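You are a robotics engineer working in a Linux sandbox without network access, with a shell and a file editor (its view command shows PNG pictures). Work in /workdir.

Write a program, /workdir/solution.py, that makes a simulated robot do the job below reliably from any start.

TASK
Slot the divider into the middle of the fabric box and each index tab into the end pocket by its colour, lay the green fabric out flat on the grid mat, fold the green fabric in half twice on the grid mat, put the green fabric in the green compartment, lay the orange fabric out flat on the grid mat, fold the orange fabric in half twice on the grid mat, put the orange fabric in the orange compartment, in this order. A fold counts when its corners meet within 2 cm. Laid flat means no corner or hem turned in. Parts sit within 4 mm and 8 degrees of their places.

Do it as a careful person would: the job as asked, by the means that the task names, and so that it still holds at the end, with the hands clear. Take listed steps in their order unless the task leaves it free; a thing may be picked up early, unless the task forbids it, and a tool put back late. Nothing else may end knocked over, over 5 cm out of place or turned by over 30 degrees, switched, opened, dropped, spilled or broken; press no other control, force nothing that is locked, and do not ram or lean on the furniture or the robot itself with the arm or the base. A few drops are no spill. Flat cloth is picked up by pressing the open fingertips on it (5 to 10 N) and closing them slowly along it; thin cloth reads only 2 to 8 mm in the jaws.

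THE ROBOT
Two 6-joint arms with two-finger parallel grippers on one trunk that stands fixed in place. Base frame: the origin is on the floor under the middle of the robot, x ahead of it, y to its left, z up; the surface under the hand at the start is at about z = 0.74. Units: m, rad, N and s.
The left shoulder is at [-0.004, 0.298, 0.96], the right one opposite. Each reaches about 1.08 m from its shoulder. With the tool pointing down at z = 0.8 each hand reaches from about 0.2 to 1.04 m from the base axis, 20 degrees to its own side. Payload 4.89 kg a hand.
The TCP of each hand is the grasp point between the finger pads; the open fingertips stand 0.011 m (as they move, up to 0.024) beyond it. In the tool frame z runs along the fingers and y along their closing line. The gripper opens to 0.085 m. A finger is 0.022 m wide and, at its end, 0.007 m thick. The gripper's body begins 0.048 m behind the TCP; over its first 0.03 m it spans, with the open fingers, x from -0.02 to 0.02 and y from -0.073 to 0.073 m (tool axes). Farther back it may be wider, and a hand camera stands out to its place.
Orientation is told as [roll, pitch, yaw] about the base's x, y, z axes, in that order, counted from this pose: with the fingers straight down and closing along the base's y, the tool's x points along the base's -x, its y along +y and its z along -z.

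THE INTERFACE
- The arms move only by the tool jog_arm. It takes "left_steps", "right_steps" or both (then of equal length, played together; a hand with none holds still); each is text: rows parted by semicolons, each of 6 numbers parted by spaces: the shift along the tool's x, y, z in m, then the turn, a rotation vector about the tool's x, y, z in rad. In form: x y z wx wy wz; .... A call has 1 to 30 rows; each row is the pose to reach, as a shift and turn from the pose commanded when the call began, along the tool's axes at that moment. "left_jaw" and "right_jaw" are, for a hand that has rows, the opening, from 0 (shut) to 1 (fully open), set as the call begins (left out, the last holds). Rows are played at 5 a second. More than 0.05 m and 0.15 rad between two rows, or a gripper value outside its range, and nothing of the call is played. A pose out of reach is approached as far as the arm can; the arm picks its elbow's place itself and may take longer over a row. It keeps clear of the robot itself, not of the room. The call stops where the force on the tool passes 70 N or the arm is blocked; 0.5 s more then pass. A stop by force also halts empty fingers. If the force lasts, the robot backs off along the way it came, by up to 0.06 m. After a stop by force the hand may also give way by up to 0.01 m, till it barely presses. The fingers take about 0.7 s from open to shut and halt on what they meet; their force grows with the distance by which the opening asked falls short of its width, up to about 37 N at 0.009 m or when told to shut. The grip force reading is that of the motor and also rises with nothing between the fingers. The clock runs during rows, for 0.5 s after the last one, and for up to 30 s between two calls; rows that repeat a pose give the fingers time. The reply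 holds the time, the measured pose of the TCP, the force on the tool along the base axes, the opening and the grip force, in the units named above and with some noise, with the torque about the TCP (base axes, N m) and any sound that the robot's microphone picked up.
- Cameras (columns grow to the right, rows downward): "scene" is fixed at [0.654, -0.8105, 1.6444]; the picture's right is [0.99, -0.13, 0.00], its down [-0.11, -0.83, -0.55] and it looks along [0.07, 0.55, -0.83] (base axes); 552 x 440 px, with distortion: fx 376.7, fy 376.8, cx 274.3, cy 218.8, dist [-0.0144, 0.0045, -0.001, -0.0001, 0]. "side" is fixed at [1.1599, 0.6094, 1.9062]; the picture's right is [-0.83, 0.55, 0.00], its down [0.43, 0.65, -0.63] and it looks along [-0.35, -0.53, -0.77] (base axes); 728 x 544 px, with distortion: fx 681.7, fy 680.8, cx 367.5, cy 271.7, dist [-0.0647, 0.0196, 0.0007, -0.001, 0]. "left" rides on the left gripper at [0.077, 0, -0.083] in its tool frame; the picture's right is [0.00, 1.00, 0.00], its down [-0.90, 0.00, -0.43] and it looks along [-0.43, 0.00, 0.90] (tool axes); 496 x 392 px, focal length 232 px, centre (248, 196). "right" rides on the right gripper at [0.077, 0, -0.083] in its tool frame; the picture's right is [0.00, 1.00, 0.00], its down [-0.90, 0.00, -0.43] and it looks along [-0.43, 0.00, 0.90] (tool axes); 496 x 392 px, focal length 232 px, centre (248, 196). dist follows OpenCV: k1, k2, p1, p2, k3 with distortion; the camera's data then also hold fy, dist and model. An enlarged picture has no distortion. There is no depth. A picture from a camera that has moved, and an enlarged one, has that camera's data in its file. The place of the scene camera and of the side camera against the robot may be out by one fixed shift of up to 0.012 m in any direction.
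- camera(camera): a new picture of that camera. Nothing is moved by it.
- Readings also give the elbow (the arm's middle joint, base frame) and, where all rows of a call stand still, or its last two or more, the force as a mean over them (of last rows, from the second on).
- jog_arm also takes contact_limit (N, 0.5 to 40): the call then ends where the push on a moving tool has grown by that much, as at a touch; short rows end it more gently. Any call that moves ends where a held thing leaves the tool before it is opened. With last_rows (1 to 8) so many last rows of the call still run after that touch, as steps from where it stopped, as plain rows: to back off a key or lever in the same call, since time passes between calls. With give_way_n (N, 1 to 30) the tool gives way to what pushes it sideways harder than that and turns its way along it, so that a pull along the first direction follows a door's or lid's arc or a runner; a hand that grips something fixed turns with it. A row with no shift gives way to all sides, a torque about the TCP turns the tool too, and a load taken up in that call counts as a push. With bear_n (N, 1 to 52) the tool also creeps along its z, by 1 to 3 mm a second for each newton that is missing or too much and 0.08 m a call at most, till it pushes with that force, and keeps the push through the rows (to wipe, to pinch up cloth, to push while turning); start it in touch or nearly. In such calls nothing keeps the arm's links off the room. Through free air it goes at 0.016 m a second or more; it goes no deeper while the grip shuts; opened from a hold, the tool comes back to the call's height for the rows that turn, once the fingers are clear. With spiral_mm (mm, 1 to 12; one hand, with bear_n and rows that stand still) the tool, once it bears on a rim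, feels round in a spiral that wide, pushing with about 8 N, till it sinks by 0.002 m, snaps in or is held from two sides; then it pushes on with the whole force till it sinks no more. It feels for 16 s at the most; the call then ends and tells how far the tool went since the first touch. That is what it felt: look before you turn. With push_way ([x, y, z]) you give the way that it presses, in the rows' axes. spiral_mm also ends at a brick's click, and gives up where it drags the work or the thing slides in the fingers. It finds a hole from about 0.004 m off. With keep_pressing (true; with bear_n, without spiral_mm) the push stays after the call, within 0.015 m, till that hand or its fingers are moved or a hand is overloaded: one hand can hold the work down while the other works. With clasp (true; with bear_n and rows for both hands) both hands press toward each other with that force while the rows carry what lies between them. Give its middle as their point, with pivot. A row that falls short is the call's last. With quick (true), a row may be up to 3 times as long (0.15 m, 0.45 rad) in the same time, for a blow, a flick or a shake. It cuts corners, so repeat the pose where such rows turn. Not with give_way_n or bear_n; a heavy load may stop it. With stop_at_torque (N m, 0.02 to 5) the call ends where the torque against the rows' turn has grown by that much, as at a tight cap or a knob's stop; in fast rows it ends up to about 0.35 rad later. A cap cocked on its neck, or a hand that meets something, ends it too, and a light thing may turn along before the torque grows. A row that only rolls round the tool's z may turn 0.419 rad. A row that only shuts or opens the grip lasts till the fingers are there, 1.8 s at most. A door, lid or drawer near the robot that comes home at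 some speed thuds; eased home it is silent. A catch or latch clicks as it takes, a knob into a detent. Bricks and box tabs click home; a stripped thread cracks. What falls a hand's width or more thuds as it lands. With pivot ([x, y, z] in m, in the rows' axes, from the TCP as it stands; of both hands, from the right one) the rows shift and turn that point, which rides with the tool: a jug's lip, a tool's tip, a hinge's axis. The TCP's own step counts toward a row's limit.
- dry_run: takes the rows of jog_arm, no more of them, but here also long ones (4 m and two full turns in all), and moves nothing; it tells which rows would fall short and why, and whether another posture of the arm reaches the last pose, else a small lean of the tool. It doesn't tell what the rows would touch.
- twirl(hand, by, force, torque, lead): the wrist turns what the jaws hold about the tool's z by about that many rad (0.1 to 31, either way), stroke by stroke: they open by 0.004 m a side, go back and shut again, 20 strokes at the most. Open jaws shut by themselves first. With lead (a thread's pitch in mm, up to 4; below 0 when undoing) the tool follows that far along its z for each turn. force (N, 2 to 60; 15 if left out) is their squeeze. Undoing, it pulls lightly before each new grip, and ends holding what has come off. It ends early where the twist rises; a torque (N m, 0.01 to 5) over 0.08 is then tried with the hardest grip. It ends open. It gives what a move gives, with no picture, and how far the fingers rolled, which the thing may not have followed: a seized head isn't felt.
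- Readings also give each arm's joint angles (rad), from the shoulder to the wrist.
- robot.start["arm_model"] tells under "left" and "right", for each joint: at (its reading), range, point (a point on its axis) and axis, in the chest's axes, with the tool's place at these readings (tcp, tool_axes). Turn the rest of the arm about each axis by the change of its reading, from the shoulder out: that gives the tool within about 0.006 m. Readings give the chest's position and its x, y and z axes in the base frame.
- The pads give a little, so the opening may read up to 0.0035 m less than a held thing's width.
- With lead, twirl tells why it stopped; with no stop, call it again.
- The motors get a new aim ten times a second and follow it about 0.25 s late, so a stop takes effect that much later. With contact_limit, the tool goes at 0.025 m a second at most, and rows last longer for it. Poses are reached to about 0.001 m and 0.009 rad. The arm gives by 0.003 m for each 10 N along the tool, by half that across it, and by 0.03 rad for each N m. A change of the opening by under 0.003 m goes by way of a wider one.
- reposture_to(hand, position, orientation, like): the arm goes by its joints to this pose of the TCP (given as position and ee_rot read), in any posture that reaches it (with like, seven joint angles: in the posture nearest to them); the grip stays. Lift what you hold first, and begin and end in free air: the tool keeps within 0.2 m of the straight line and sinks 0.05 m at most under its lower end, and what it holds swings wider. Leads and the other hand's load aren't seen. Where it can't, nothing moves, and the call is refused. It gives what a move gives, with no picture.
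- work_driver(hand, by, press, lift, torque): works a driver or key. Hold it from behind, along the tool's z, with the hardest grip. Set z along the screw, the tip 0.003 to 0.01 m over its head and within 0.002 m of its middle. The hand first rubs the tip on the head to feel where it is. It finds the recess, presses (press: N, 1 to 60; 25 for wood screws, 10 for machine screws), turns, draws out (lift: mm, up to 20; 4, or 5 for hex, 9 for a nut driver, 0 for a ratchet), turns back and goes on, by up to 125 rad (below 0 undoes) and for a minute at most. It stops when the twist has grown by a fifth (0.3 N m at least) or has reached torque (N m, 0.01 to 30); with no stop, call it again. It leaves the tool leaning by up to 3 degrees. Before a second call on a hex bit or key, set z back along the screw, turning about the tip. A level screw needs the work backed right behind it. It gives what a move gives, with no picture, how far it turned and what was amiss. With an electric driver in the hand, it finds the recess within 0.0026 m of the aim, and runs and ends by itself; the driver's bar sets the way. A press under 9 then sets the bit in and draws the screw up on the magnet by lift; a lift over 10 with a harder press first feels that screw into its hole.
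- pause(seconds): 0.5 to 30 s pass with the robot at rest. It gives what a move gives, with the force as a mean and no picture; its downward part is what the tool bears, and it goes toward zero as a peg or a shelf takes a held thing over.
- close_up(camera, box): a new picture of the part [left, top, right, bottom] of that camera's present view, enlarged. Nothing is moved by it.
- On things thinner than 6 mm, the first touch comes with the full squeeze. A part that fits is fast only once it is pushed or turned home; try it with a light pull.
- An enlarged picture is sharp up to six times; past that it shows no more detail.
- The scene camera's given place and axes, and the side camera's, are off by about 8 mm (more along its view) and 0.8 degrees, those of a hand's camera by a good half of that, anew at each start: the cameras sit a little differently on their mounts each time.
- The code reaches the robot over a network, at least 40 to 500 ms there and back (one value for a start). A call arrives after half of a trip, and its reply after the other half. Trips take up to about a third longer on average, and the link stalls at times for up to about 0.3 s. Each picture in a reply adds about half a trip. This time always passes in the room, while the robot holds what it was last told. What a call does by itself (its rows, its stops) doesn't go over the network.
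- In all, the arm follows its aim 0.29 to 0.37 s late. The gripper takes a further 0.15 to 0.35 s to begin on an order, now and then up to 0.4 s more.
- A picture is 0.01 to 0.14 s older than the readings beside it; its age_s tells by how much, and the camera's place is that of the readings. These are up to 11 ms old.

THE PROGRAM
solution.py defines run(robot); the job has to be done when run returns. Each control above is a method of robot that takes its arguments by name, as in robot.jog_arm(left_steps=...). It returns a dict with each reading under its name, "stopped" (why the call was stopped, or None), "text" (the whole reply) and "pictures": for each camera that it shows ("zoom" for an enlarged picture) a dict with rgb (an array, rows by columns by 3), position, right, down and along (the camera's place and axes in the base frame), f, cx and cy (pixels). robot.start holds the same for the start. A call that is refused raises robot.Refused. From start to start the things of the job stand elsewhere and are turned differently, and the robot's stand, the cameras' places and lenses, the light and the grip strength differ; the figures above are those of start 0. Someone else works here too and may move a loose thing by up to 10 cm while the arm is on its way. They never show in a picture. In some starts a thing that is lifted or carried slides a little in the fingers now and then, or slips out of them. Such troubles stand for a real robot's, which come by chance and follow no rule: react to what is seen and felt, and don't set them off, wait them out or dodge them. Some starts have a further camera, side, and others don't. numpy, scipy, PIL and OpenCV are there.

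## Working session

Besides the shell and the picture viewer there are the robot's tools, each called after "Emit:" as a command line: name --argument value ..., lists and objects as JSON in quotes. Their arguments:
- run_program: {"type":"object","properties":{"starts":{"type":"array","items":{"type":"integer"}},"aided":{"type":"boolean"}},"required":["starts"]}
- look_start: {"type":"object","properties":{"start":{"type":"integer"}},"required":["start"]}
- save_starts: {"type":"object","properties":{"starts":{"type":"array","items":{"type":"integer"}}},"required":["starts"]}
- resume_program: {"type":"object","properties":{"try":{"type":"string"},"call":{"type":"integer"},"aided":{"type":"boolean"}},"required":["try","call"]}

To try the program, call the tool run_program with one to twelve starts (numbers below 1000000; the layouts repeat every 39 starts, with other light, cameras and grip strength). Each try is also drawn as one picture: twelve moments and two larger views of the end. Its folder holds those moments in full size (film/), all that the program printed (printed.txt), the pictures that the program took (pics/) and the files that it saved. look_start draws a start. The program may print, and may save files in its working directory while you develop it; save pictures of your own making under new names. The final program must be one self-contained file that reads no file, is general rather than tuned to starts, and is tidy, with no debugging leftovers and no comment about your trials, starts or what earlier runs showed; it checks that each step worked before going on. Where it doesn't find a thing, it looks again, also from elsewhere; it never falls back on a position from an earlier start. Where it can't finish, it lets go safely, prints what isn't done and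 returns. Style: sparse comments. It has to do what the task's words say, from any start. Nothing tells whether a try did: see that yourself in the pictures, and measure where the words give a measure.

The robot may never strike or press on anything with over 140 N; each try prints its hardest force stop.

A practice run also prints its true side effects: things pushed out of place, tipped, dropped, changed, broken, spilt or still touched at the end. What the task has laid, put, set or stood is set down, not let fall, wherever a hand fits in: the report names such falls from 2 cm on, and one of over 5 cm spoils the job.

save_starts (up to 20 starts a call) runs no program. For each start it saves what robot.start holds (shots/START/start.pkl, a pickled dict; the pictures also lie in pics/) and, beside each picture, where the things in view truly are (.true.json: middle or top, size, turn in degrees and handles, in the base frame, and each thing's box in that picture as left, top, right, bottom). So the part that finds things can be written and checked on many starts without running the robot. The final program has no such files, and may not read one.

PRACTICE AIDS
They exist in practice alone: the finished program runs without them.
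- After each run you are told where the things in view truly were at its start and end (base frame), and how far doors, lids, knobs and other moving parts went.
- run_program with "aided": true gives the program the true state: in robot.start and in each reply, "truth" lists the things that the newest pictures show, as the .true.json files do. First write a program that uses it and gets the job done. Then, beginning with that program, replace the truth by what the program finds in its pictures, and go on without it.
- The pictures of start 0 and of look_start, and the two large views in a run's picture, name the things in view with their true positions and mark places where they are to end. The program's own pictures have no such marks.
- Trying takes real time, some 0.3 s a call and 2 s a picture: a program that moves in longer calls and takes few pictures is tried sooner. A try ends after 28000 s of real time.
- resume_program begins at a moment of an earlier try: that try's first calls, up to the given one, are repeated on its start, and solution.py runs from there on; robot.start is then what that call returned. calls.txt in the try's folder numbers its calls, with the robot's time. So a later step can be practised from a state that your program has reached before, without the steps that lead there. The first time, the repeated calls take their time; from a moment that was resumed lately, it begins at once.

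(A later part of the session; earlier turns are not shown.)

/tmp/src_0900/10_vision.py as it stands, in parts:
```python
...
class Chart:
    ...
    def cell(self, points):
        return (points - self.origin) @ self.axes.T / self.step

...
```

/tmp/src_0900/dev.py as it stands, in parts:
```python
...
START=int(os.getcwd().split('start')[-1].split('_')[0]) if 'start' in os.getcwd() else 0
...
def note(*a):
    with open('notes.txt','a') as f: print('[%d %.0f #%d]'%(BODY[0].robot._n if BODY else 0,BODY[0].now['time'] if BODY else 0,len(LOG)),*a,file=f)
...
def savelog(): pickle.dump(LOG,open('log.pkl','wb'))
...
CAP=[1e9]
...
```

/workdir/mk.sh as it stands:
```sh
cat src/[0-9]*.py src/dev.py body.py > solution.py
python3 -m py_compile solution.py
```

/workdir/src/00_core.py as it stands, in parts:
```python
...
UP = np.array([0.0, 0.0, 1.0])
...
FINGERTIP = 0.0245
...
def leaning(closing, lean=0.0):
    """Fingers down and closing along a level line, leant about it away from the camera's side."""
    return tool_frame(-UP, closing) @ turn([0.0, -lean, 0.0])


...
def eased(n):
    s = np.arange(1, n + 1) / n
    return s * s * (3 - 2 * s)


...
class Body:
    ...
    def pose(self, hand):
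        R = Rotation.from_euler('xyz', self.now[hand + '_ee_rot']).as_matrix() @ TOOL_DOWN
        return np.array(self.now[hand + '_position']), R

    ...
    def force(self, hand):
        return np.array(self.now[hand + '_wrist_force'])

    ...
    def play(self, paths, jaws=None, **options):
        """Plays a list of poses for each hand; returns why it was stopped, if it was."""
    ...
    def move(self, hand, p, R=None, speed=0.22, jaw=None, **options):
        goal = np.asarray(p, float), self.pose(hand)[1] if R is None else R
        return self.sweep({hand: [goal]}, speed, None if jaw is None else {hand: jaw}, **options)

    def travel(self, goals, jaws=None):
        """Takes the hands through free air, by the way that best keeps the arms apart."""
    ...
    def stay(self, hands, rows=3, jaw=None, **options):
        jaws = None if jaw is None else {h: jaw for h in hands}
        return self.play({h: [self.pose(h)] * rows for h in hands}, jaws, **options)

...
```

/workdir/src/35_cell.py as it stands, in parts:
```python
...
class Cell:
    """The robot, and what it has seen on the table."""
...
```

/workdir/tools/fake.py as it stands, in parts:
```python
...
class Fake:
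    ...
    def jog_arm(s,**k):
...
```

```bash
cd /workdir && cat > body.py <<'E'

_run=run
_fm=Cell.find_mat
def find_mat(cell):
    _fm(cell); b=cell.body
    if START%4==0:
        try: b.robot.jog_arm(right_steps='1 0 0 0 0 0')
        except b.robot.Refused as e: note('refused ok',e)
        R=leaning(cell.mat.R[:,1]); p=cell.mat.p+FINGERTIP*UP
        b.travel({'right':(p+.07*UP,R)},{'right':0.0}); b.move('right',p+.01*UP,R,.08)
        pr={'bear_n':4,'push_way':(-UP@R).round(3).tolist()}; b.stay(['right'],8,**pr); p=b.pose('right')[0]
        try: note('dragtest',b.play({'right':[(p+s*np.array([.04,0,0]),R) for s in eased(10)]},contact_limit=15,**pr),b.pose('right')[0]-p,b.force('right'))
        except Trouble as t: note('dragtest refused',t)
        b.move('right',p+.1*UP,R)
Cell.find_mat=find_mat
def run(robot):
    CAP[0]=1500
    try: _run(robot); note('END')
    except Exception: note(traceback.format_exc())
    savelog()
E
cp body.py body_job28.py; sh mk.sh && python3 tools/fakerun.py 0 1 2>&1 | cut -c1-150 | head -60
```

```text
Traceback (most recent call last):
  File "/workdir/tools/fakerun.py", line 28, in <module>
    fab.put_away(); fab.fetch_back(fab.floor().p)
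    ~~~~~~~~~~~~^^
  File "sol", line 2389, in put_away
  File "sol", line 1321, in find_heap
  File "sol", line 1282, in overview
  File "sol", line 1239, in view_of
  File "sol", line 260, in travel
  File "sol", line 241, in sweep
  File "sol", line 2470, in play
  File "sol", line 202, in play
  File "/workdir/tools/fake.py", line 12, in jog_arm
    s.b.now=s.r; p,R=s.b.pose(h); last=(p,R); lq=s.b.joints(h)
                                                 ^^^^^^^^^^
AttributeError: 'Body' object has no attribute 'joints'
grep: notes.txt: No such file or directory
Traceback (most recent call last):
  File "/workdir/tools/fakerun.py", line 28, in <module>
    fab.put_away(); fab.fetch_back(fab.floor().p)
    ~~~~~~~~~~~~^^
  File "sol", line 2389, in put_away
  File "sol", line 1321, in find_heap
  File "sol", line 1282, in overview
  File "sol", line 1239, in view_of
  File "sol", line 260, in travel
  File "sol", line 241, in sweep
  File "sol", line 2470, in play
  File "sol", line 202, in play
  File "/workdir/tools/fake.py", line 12, in jog_arm
    s.b.now=s.r; p,R=s.b.pose(h); last=(p,R); lq=s.b.joints(h)
                                                 ^^^^^^^^^^
AttributeError: 'Body' object has no attribute 'joints'
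grep: notes.txt: No such file or directory
```

```bash
cd /workdir && sed -i "s/s\.b\.joints(h)/np.array(s.b.now[h+'_joint angles'])[[0,1,3,4,5,6]]/" tools/fake.py && python3 tools/fakerun.py 0 1 2>&1 | cut -c1-150 | head -60
```

```text
[17 9 #5] cloth 0.0101
[17 9 #5] hang [-0.05 -0.29] 1.02 True
[39 46 #8] cloth 0.0298
[39 46 #8] pair 2.68/2.68 n1 hem 1.0 t0.0 [-0.04  0.11]C1.00 [ 0.12 -0.01]C0.70
[47 69 #8] taut 0.350 0.152 -0.6
[63 95 #11] cloth 0.0586 [ 3. -1. 27. 22.  1.  2.] 
[63 95 #11] scrape [-0.05 -0.16] 36 22 -1.28 0.098
[75 118 #14] cloth 0.0586 [ 3. -1. 27. 22.  1.  2.] 
[75 118 #14] flaw [-0.03 -0.1 ] 37 0
[85 134 #14] flaw [0.08 0.08] 13 0
[95 149 #14] flaw [ 0.15 -0.05] 9 0
[101 154 #17] cloth 0.0586 [ 3. -1. 27. 22.  1.  2.] 
[101 154 #17] pair 3.25/3.25 n1 hem 1.0 t0.0 [0.03 0.13]C1.00 [ 0.12 -0.04]C0.99
[109 177 #17] taut 0.347 0.156 -0.6
[125 202 #20] cloth 0.0591 [ 3. -3.  3.  1.  3.  3.] FLAT
[125 202 #20] shift [ 0.05 -0.  ] 0.15
[136 216 #23] cloth 0.0591 [ 3. -3.  1.  1.  1.  2.] FLAT
[152 241 #26] FOLD1 green None [ 4. -2.  1.  2.] True
[168 264 #29] FOLD2 green None [ 3. -2.  1.  3.] True
[180 286 #31] STOWED green None None [0. 0.] 1.00 True

[17 10 #5] cloth 0.0097
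[17 10 #5] hang [ 0.07 -0.32] 0.99 True
[40 54 #8] cloth 0.0294
[40 54 #8] pair 2.65/2.65 n1 hem -1.0 t0.0 [-0.02  0.11]C0.99 [-0.18 -0.01]C0.70
[48 78 #8] taut 0.339 0.152 0.2
[64 101 #11] cloth 0.0580 [ 4. -2. 27. 22.  3.  3.] 
[64 101 #11] scrape [ 0.11 -0.13] 37 22 -2.29 0.098
[77 128 #14] cloth 0.0580 [ 4. -2. 27. 22.  2.  3.] 
[77 128 #14] flaw [ 0.07 -0.08] 37 0
[87 144 #14] flaw [-0.09  0.12] 24 0
[87 144 #14] flaw [ 0.11 -0.01] 24 0
[97 160 #14] flaw [0.11 0.11] 23 0
[113 181 #17] cloth 0.0580 [ 4. -2. 27. 22.  2.  3.] 
[113 181 #17] pair 3.24/3.24 n1 hem 1.0 t0.2 [-0.09  0.1 ]C0.98 [0.11 0.08]C1.00
[121 204 #17] taut 0.330 0.156 0.2
[137 228 #20] cloth 0.0590 [ 3. -3.  2.  2.  2.  2.] FLAT
[137 228 #20] shift [ 0.049 -0.   ] 0.15
[148 242 #23] cloth 0.0591 [ 3. -2.  1.  2.  1.  1.] FLAT
[164 267 #26] FOLD1 orange None [ 3. -2.  1.  2.] True
[180 290 #29] FOLD2 orange None [ 3. -1.  1.  4.] True
[192 313 #31] STOWED orange None None [0. 0.] 1.00 True
```

Emit:
run_program --starts '[124,125,126,127,128,129,130,131,132,133,134,135]' --aided true

```text
start 124: the program ran to its end; ended at 1549 s after 713 calls; force stops 0; side effects: none; picture: runs/028_start124/film.png
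truly, at the start (base frame, m): divider middle [0.964, -0.301, 0.779], turned -93.0 degrees; green index tab middle [0.918, -0.349, 0.774], turned -93.0 degrees; orange index tab middle [0.922, -0.249, 0.774], turned -93.0 degrees; green fabric middle [0.621, -0.487, 0.755]; grid mat top [0.725, -0.226, 0.74], turned -99.0 degrees; green compartment top [0.719, 0.069, 0.746], turned -99.0 degrees; orange fabric middle [0.807, -0.548, 0.756]; orange compartment top [0.891, 0.042, 0.746], turned -99.0 degrees; fabric box middle [0.805, 0.055, 0.765], turned -99.0 degrees; yellow doll t-shirt middle [0.694, -0.855, 0.761]; doll bodice middle [0.655, 0.319, 0.758], turned -119.0 degrees; hat bobble middle [0.576, 0.332, 0.749], turned -99.0 degrees
truly, at the end (base frame, m): divider middle [0.803, 0.056, 0.779], turned -99.0 degrees; green index tab middle [0.629, 0.086, 0.79], turned -100.0 degrees; orange index tab middle [0.978, 0.029, 0.79], turned -100.0 degrees; green fabric middle [0.724, 0.075, 0.751]; grid mat top [0.725, -0.226, 0.74], turned -99.0 degrees; green compartment top [0.718, 0.071, 0.746], turned -99.0 degrees; orange fabric middle [0.693, -0.234, 0.749]; orange compartment top [0.89, 0.043, 0.746], turned -99.0 degrees; hat bobble middle [0.576, 0.332, 0.749], turned -99.0 degrees; doll bodice middle [0.655, 0.319, 0.758], turned -119.0 degrees; fabric box middle [0.804, 0.057, 0.765], turned -99.0 degrees; doll hat middle [0.743, 0.3, 0.748], turned -99.0 degrees; doll shoe middle [0.596, 0.419, 0.747], turned -129.0 degrees; striped doll stocking middle [0.677, 0.397, 0.758], turned -99.0 degrees
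Stopped: . Not done: spread, fold and stow the orange fabric.

start 125: the program ran to its end; ended at 573 s after 242 calls; force stops 0; side effects: bd bobble tipped; bd bobble was pushed out of place; picture: runs/028_start125/film.png
truly, at the start (base frame, m): divider middle [0.99, -0.238, 0.779], turned -91.0 degrees; green index tab middle [0.946, -0.288, 0.774], turned -91.0 degrees; orange index tab middle [0.947, -0.188, 0.774], turned -91.0 degrees; green fabric middle [0.62, -0.487, 0.755]; grid mat top [0.725, -0.226, 0.74], turned -99.0 degrees; green compartment top [0.719, 0.069, 0.746], turned -99.0 degrees; orange fabric middle [0.807, -0.548, 0.756]; orange compartment top [0.891, 0.042, 0.746], turned -99.0 degrees; fabric box middle [0.805, 0.055, 0.765], turned -99.0 degrees; doll bodice middle [0.655, 0.319, 0.758], turned -119.0 degrees; hat bobble middle [0.576, 0.332, 0.749], turned -99.0 degrees
truly, at the end (base frame, m): divider middle [0.804, 0.055, 0.779], turned -99.0 degrees; green index tab middle [0.579, 0.296, 0.742], turned -85.0 degrees; orange index tab middle [0.943, -0.186, 0.774], turned -96.0 degrees; green fabric middle [0.62, -0.487, 0.755]; grid mat top [0.725, -0.226, 0.74], turned -99.0 degrees; green compartment top [0.719, 0.07, 0.746], turned -99.0 degrees; orange fabric middle [0.807, -0.548, 0.756]; orange compartment top [0.891, 0.042, 0.746], turned -99.0 degrees; doll bodice middle [0.655, 0.319, 0.758], turned -119.0 degrees; hat bobble middle [0.569, 0.354, 0.749], turned 139.0 degrees; doll hat middle [0.743, 0.3, 0.748], turned -99.0 degrees; fabric box middle [0.805, 0.056, 0.765], turned -99.0 degrees; doll shoe middle [0.596, 0.419, 0.747], turned -129.0 degrees; striped doll stocking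 middle [0.677, 0.397, 0.758], turned -99.0 degrees
Stopped: the green index tab was not found. Not done: slot in the green index tab; slot in the orange index tab; spread, fold and stow the green fabric; spread, fold and stow the orange fabric.

start 126: the program ran to its end; ended at 261 s after 123 calls; force stops 0; side effects: none; picture: runs/028_start126/film.png
truly, at the start (base frame, m): divider middle [0.961, -0.227, 0.779], turned -111.0 degrees; green index tab middle [0.902, -0.258, 0.774], turned -111.0 degrees; orange index tab middle [0.938, -0.165, 0.774], turned -111.0 degrees; green fabric middle [0.62, -0.487, 0.755]; grid mat top [0.725, -0.226, 0.74], turned -99.0 degrees; green compartment top [0.719, 0.069, 0.746], turned -99.0 degrees; orange fabric middle [0.807, -0.548, 0.756]; orange compartment top [0.891, 0.042, 0.746], turned -99.0 degrees; fabric box middle [0.805, 0.055, 0.765], turned -99.0 degrees; doll bodice middle [0.655, 0.319, 0.758], turned -119.0 degrees; hat bobble middle [0.576, 0.332, 0.749], turned -99.0 degrees; doll hat middle [0.743, 0.3, 0.748], turned -99.0 degrees
truly, at the end (base frame, m): divider middle [0.805, 0.056, 0.779], turned -99.0 degrees; green index tab middle [0.63, 0.083, 0.79], turned -99.0 degrees; orange index tab middle [1.06, 0.067, 0.742], turned 43.0 degrees; green fabric middle [0.62, -0.487, 0.755]; grid mat top [0.725, -0.226, 0.74], turned -99.0 degrees; green compartment top [0.719, 0.069, 0.746], turned -99.0 degrees; orange fabric middle [0.807, -0.548, 0.756]; orange compartment top [0.891, 0.042, 0.746], turned -99.0 degrees; hat bobble middle [0.576, 0.332, 0.749], turned -99.0 degrees; doll bodice middle [0.655, 0.319, 0.758], turned -119.0 degrees; fabric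 box middle [0.805, 0.055, 0.765], turned -99.0 degrees; doll hat middle [0.743, 0.3, 0.748], turned -99.0 degrees; doll shoe middle [0.596, 0.419, 0.747], turned -129.0 degrees; striped doll stocking middle [0.677, 0.397, 0.758], turned -99.0 degrees
Stopped: the orange index tab cannot be gripped where it is. Not done: slot in the orange index tab; spread, fold and stow the green fabric; spread, fold and stow the orange fabric.

start 127: the program ran to its end; ended at 987 s after 470 calls; force stops 0; side effects: none; picture: runs/028_start127/film.png
truly, at the start (base frame, m): divider middle [0.974, -0.216, 0.779], turned -102.0 degrees; green index tab middle [0.921, -0.256, 0.774], turned -102.0 degrees; orange index tab middle [0.941, -0.158, 0.774], turned -102.0 degrees; green fabric middle [0.62, -0.487, 0.755]; grid mat top [0.725, -0.226, 0.74], turned -99.0 degrees; green compartment top [0.719, 0.069, 0.746], turned -99.0 degrees; orange fabric middle [0.807, -0.548, 0.756]; orange compartment top [0.891, 0.042, 0.746], turned -99.0 degrees; fabric box middle [0.805, 0.055, 0.765], turned -99.0 degrees; doll bodice middle [0.655, 0.319, 0.758], turned -119.0 degrees; hat bobble middle [0.576, 0.332, 0.749], turned -99.0 degrees; doll hat middle [0.743, 0.3, 0.748], turned -99.0 degrees
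truly, at the end (base frame, m): divider middle [0.808, 0.055, 0.779], turned -99.0 degrees; green index tab middle [0.633, 0.084, 0.79], turned -99.0 degrees; orange index tab middle [0.983, 0.028, 0.79], turned -100.0 degrees; green fabric middle [0.726, 0.075, 0.75]; grid mat top [0.725, -0.226, 0.74], turned -99.0 degrees; green compartment top [0.722, 0.069, 0.746], turned -99.0 degrees; orange fabric middle [0.879, 0.051, 0.754]; orange compartment top [0.894, 0.042, 0.746], turned -99.0 degrees; hat bobble middle [0.576, 0.332, 0.749], turned -99.0 degrees; doll bodice middle [0.655, 0.319, 0.758], turned -119.0 degrees; doll hat middle [0.743, 0.3, 0.748], turned -99.0 degrees; fabric box middle [0.808, 0.055, 0.765], turned -99.0 degrees; doll shoe middle [0.596, 0.419, 0.747], turned -129.0 degrees; striped doll stocking middle [0.677, 0.397, 0.758], turned -99.0 degrees
All done.

start 128: the program ran to its end; ended at 944 s after 454 calls; force stops 0; side effects: none; picture: runs/028_start128/film.png
truly, at the start (base frame, m): divider middle [0.984, -0.234, 0.779], turned -124.0 degrees; green index tab middle [0.92, -0.252, 0.774], turned -124.0 degrees; orange index tab middle [0.976, -0.168, 0.774], turned -124.0 degrees; green fabric middle [0.62, -0.487, 0.755]; grid mat top [0.725, -0.226, 0.74], turned -99.0 degrees; green compartment top [0.719, 0.069, 0.746], turned -99.0 degrees; orange fabric middle [0.807, -0.548, 0.756]; orange compartment top [0.891, 0.042, 0.746], turned -99.0 degrees; fabric box middle [0.805, 0.055, 0.765], turned -99.0 degrees; doll bodice middle [0.655, 0.319, 0.758], turned -119.0 degrees; hat bobble middle [0.576, 0.332, 0.749], turned -99.0 degrees; doll hat middle [0.743, 0.3, 0.748], turned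 -99.0 degrees
truly, at the end (base frame, m): divider middle [0.807, 0.055, 0.779], turned -99.0 degrees; green index tab middle [0.633, 0.083, 0.79], turned -99.0 degrees; orange index tab middle [0.982, 0.028, 0.79], turned -100.0 degrees; green fabric middle [0.719, 0.081, 0.752]; grid mat top [0.725, -0.226, 0.74], turned -99.0 degrees; green compartment top [0.722, 0.069, 0.746], turned -99.0 degrees; orange fabric middle [0.898, 0.044, 0.754]; orange compartment top [0.893, 0.041, 0.746], turned -99.0 degrees; hat bobble middle [0.576, 0.332, 0.749], turned -99.0 degrees; doll bodice middle [0.655, 0.319, 0.758], turned -119.0 degrees; doll hat middle [0.743, 0.3, 0.748], turned -99.0 degrees; fabric box middle [0.807, 0.055, 0.765], turned -99.0 degrees; doll shoe middle [0.596, 0.419, 0.747], turned -129.0 degrees; striped doll stocking middle [0.677, 0.397, 0.758], turned -99.0 degrees
All done.

start 129: the program ran to its end; ended at 1201 s after 628 calls; force stops 0; side effects: none; picture: runs/028_start129/film.png
truly, at the start (base frame, m): divider middle [0.947, -0.257, 0.779], turned -97.0 degrees; green index tab middle [0.898, -0.302, 0.774], turned -97.0 degrees; orange index tab middle [0.909, -0.202, 0.774], turned -97.0 degrees; green fabric middle [0.621, -0.487, 0.755]; grid mat top [0.725, -0.226, 0.74], turned -99.0 degrees; green compartment top [0.719, 0.069, 0.746], turned -99.0 degrees; orange fabric middle [0.807, -0.548, 0.756]; orange compartment top [0.891, 0.042, 0.746], turned -99.0 degrees; fabric box middle [0.805, 0.055, 0.765], turned -99.0 degrees; doll bodice middle [0.655, 0.319, 0.758], turned -119.0 degrees; doll hat middle [0.743, 0.3, 0.748], turned -99.0 degrees; divider block middle [0.925,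 -0.254, 0.75], turned -97.0 degrees
truly, at the end (base frame, m): divider middle [0.805, 0.057, 0.779], turned -100.0 degrees; green index tab middle [0.63, 0.086, 0.79], turned -99.0 degrees; orange index tab middle [0.979, 0.027, 0.79], turned -100.0 degrees; green fabric middle [0.725, 0.077, 0.752]; grid mat top [0.725, -0.226, 0.74], turned -99.0 degrees; green compartment top [0.719, 0.071, 0.746], turned -99.0 degrees; orange fabric middle [0.881, 0.051, 0.752]; orange compartment top [0.891, 0.043, 0.746], turned -99.0 degrees; hat bobble middle [0.576, 0.332, 0.749], turned -99.0 degrees; doll bodice middle [0.655, 0.319, 0.758], turned -119.0 degrees; fabric box middle [0.805, 0.057, 0.765], turned -99.0 degrees; doll hat middle [0.743, 0.3, 0.748], turned -99.0 degrees; doll shoe middle [0.596, 0.419, 0.747], turned -129.0 degrees; striped doll stocking middle [0.677, 0.397, 0.758], turned -99.0 degrees
All done.

start 130: the program ran to its end; ended at 1037 s after 472 calls; force stops 0; side effects: none; picture: runs/028_start130/film.png
truly, at the start (base frame, m): divider middle [0.995, -0.193, 0.779], turned -85.0 degrees; green index tab middle [0.956, -0.247, 0.774], turned -85.0 degrees; orange index tab middle [0.947, -0.147, 0.774], turned -85.0 degrees; green fabric middle [0.621, -0.487, 0.755]; grid mat top [0.725, -0.226, 0.74], turned -99.0 degrees; green compartment top [0.719, 0.069, 0.746], turned -99.0 degrees; orange fabric middle [0.807, -0.548, 0.756]; orange compartment top [0.891, 0.042, 0.746], turned -99.0 degrees; fabric box middle [0.805, 0.055, 0.765], turned -99.0 degrees; doll bodice middle [0.655, 0.319, 0.758], turned -119.0 degrees; hat bobble middle [0.576, 0.332, 0.749], turned -99.0 degrees
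truly, at the end (base frame, m): divider middle [0.804, 0.055, 0.779], turned -99.0 degrees; green index tab middle [0.629, 0.082, 0.79], turned -99.0 degrees; orange index tab middle [0.979, 0.029, 0.79], turned -100.0 degrees; green fabric middle [0.72, 0.071, 0.752]; grid mat top [0.725, -0.226, 0.74], turned -99.0 degrees; green compartment top [0.719, 0.069, 0.746], turned -99.0 degrees; orange fabric middle [0.886, 0.042, 0.75]; orange compartment top [0.89, 0.042, 0.746], turned -99.0 degrees; hat bobble middle [0.576, 0.332, 0.749], turned -99.0 degrees; doll bodice middle [0.655, 0.319, 0.758], turned -119.0 degrees; doll hat middle [0.743, 0.3, 0.748], turned -99.0 degrees; fabric box middle [0.805, 0.055, 0.765], turned -99.0 degrees; doll shoe middle [0.596, 0.419, 0.747], turned -129.0 degrees; striped doll stocking middle [0.677, 0.397, 0.758], turned -99.0 degrees
All done.

start 131: the program ran to its end; ended at 1618 s after 820 calls; force stops 0; side effects: none; picture: runs/028_start131/film.png
truly, at the start (base frame, m): divider middle [0.988, -0.241, 0.779], turned -114.0 degrees; green index tab middle [0.927, -0.268, 0.774], turned -114.0 degrees; orange index tab middle [0.968, -0.177, 0.774], turned -114.0 degrees; green fabric middle [0.621, -0.487, 0.755]; grid mat top [0.725, -0.226, 0.74], turned -99.0 degrees; green compartment top [0.719, 0.069, 0.746], turned -99.0 degrees; orange fabric middle [0.807, -0.548, 0.756]; orange compartment top [0.891, 0.042, 0.746], turned -99.0 degrees; fabric box middle [0.805, 0.055, 0.765], turned -99.0 degrees; doll bodice middle [0.655, 0.319, 0.758], turned -119.0 degrees; hat bobble middle [0.576, 0.332, 0.749], turned -99.0 degrees; doll hat middle [0.743, 0.3, 0.748], turned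 -99.0 degrees
truly, at the end (base frame, m): divider middle [0.801, 0.067, 0.779], turned -98.0 degrees; green index tab middle [0.626, 0.093, 0.79], turned -99.0 degrees; orange index tab middle [0.977, 0.042, 0.79], turned -98.0 degrees; green fabric middle [0.709, 0.086, 0.751]; grid mat top [0.725, -0.226, 0.74], turned -99.0 degrees; green compartment top [0.715, 0.08, 0.746], turned -98.0 degrees; orange fabric middle [0.665, -0.189, 0.745]; orange compartment top [0.887, 0.055, 0.746], turned -98.0 degrees; hat bobble middle [0.576, 0.332, 0.749], turned -99.0 degrees; doll bodice middle [0.655, 0.319, 0.758], turned -119.0 degrees; fabric box middle [0.801, 0.067, 0.765], turned -98.0 degrees; doll hat middle [0.743, 0.3, 0.748], turned -99.0 degrees; doll shoe middle [0.596, 0.419, 0.747], turned -129.0 degrees; striped doll stocking middle [0.677, 0.397, 0.758], turned -99.0 degrees
Stopped: . Not done: spread, fold and stow the orange fabric.

start 132: the program ran to its end; ended at 1536 s after 745 calls; force stops 0; side effects: none; picture: runs/028_start132/film.png
truly, at the start (base frame, m): divider middle [0.97, -0.215, 0.779], turned -113.0 degrees; green index tab middle [0.91, -0.244, 0.774], turned -113.0 degrees; orange index tab middle [0.949, -0.152, 0.774], turned -113.0 degrees; green fabric middle [0.62, -0.487, 0.755]; grid mat top [0.725, -0.226, 0.74], turned -99.0 degrees; green compartment top [0.719, 0.069, 0.746], turned -99.0 degrees; orange fabric middle [0.807, -0.548, 0.756]; orange compartment top [0.891, 0.042, 0.746], turned -99.0 degrees; doll head middle [0.611, 0.523, 0.756], turned -69.0 degrees; doll shoe middle [0.596, 0.419, 0.747], turned -129.0 degrees; hat bobble middle [0.576, 0.332, 0.749],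 turned -99.0 degrees; doll shoe middle [0.629, 0.628, 0.747], turned -74.0 degrees; striped doll stocking middle [0.677, 0.397, 0.758], turned -99.0 degrees; doll bodice middle [0.655, 0.319, 0.758], turned -119.0 degrees; doll plinth middle [0.735, 0.504, 0.783], turned -99.0 degrees; striped doll stocking middle [0.713, 0.624, 0.758], turned -99.0 degrees
truly, at the end (base frame, m): divider middle [0.805, 0.058, 0.779], turned -99.0 degrees; green index tab middle [0.631, 0.084, 0.79], turned -99.0 degrees; orange index tab middle [0.98, 0.03, 0.79], turned -100.0 degrees; green fabric middle [0.675, -0.22, 0.747]; grid mat top [0.725, -0.226, 0.74], turned -99.0 degrees; green compartment top [0.719, 0.071, 0.746], turned -99.0 degrees; orange fabric middle [0.807, -0.548, 0.756]; orange compartment top [0.891, 0.043, 0.746], turned -99.0 degrees; hat bobble middle [0.576, 0.332, 0.749], turned -99.0 degrees; doll bodice middle [0.655, 0.319, 0.758], turned -119.0 degrees; doll hat middle [0.743, 0.3, 0.748], turned -99.0 degrees; fabric box middle [0.805, 0.057, 0.765], turned -99.0 degrees; doll shoe middle [0.596, 0.419, 0.747], turned -129.0 degrees; striped doll stocking middle [0.677, 0.397, 0.758], turned -99.0 degrees
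Stopped: . Not done: spread, fold and stow the green fabric; spread, fold and stow the orange fabric.

start 133: the program ran to its end; ended at 808 s after 431 calls; force stops 0; side effects: none; picture: runs/028_start133/film.png
truly, at the start (base frame, m): divider middle [0.985, -0.228, 0.779], turned -104.0 degrees; green index tab middle [0.93, -0.266, 0.774], turned -104.0 degrees; orange index tab middle [0.954, -0.169, 0.774], turned -104.0 degrees; green fabric middle [0.621, -0.487, 0.755]; grid mat top [0.725, -0.226, 0.74], turned -99.0 degrees; green compartment top [0.719, 0.069, 0.746], turned -99.0 degrees; orange fabric middle [0.807, -0.548, 0.756]; orange compartment top [0.891, 0.042, 0.746], turned -99.0 degrees; fabric box middle [0.805, 0.055, 0.765], turned -99.0 degrees; doll bodice middle [0.655, 0.319, 0.758], turned -119.0 degrees; hat bobble middle [0.576, 0.332, 0.749], turned -99.0 degrees
truly, at the end (base frame, m): divider middle [0.805, 0.057, 0.779], turned -99.0 degrees; green index tab middle [0.631, 0.085, 0.79], turned -100.0 degrees; orange index tab middle [0.98, 0.029, 0.79], turned -99.0 degrees; green fabric middle [0.725, 0.077, 0.751]; grid mat top [0.725, -0.226, 0.74], turned -99.0 degrees; green compartment top [0.719, 0.07, 0.746], turned -99.0 degrees; orange fabric middle [0.88, 0.053, 0.752]; orange compartment top [0.891, 0.043, 0.746], turned -99.0 degrees; hat bobble middle [0.576, 0.332, 0.749], turned -99.0 degrees; doll bodice middle [0.655, 0.319, 0.758], turned -119.0 degrees; doll hat middle [0.743, 0.3, 0.748], turned -99.0 degrees; fabric box middle [0.805, 0.057, 0.765], turned -99.0 degrees; doll shoe middle [0.596, 0.419, 0.747], turned -129.0 degrees; striped doll stocking middle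 [0.677, 0.397, 0.758], turned -99.0 degrees
All done.

start 134: the program ran to its end; ended at 1511 s after 719 calls; force stops 0; side effects: none; picture: runs/028_start134/film.png
truly, at the start (base frame, m): divider middle [0.994, -0.221, 0.779], turned -86.0 degrees; green index tab middle [0.953, -0.273, 0.774], turned -86.0 degrees; orange index tab middle [0.947, -0.173, 0.774], turned -86.0 degrees; green fabric middle [0.62, -0.487, 0.755]; grid mat top [0.725, -0.226, 0.74], turned -99.0 degrees; green compartment top [0.719, 0.069, 0.746], turned -99.0 degrees; orange fabric middle [0.807, -0.548, 0.756]; orange compartment top [0.891, 0.042, 0.746], turned -99.0 degrees; fabric box middle [0.805, 0.055, 0.765], turned -99.0 degrees; doll bodice middle [0.655, 0.319, 0.758], turned -119.0 degrees; hat bobble middle [0.576, 0.332, 0.749], turned -99.0 degrees; doll hat middle [0.743, 0.3, 0.748], turned -99.0 degrees; striped doll stocking middle [0.677, 0.397, 0.758], turned -99.0 degrees
truly, at the end (base frame, m): divider middle [0.805, 0.058, 0.779], turned -100.0 degrees; green index tab middle [0.631, 0.088, 0.79], turned -100.0 degrees; orange index tab middle [0.98, 0.029, 0.79], turned -101.0 degrees; green fabric middle [0.639, -0.288, 0.749]; grid mat top [0.725, -0.226, 0.74], turned -99.0 degrees; green compartment top [0.719, 0.072, 0.746], turned -100.0 degrees; orange fabric middle [0.807, -0.548, 0.756]; orange compartment top [0.891, 0.043, 0.746], turned -100.0 degrees; hat bobble middle [0.576, 0.332, 0.749], turned -99.0 degrees; doll bodice middle [0.655, 0.319, 0.758], turned -119.0 degrees; doll hat middle [0.743, 0.3, 0.748], turned -99.0 degrees; fabric box middle [0.805, 0.058, 0.765], turned -100.0 degrees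; doll shoe middle [0.596, 0.419, 0.747], turned -129.0 degrees; striped doll stocking middle [0.677, 0.397, 0.758], turned -99.0 degrees
Stopped: . Not done: spread, fold and stow the green fabric; spread, fold and stow the orange fabric.

start 135: the program ran to its end; ended at 1462 s after 762 calls; force stops 0; side effects: none; picture: runs/028_start135/film.png
truly, at the start (base frame, m): divider middle [0.983, -0.21, 0.779], turned -108.0 degrees; green index tab middle [0.926, -0.244, 0.774], turned -108.0 degrees; orange index tab middle [0.957, -0.149, 0.774], turned -108.0 degrees; green fabric middle [0.62, -0.487, 0.755]; grid mat top [0.725, -0.226, 0.74], turned -99.0 degrees; green compartment top [0.719, 0.069, 0.746], turned -99.0 degrees; orange fabric middle [0.807, -0.548, 0.756]; orange compartment top [0.891, 0.042, 0.746], turned -99.0 degrees; fabric box middle [0.805, 0.055, 0.765], turned -99.0 degrees
truly, at the end (base frame, m): divider middle [0.805, 0.052, 0.779], turned -99.0 degrees; green index tab middle [0.629, 0.08, 0.79], turned -99.0 degrees; orange index tab middle [0.979, 0.023, 0.79], turned -99.0 degrees; green fabric middle [0.72, 0.072, 0.753]; grid mat top [0.725, -0.226, 0.74], turned -99.0 degrees; green compartment top [0.719, 0.065, 0.746], turned -99.0 degrees; orange fabric middle [0.887, 0.047, 0.751]; orange compartment top [0.89, 0.038, 0.746], turned -99.0 degrees; hat bobble middle [0.576, 0.332, 0.749], turned -99.0 degrees; doll bodice middle [0.655, 0.319, 0.758], turned -119.0 degrees; doll hat middle [0.743, 0.3, 0.748], turned -99.0 degrees; fabric box middle [0.804, 0.051, 0.765], turned -99.0 degrees; doll shoe middle [0.596, 0.419, 0.747], turned -129.0 degrees; striped doll stocking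 middle [0.677, 0.397, 0.758], turned -99.0 degrees
All done.
```

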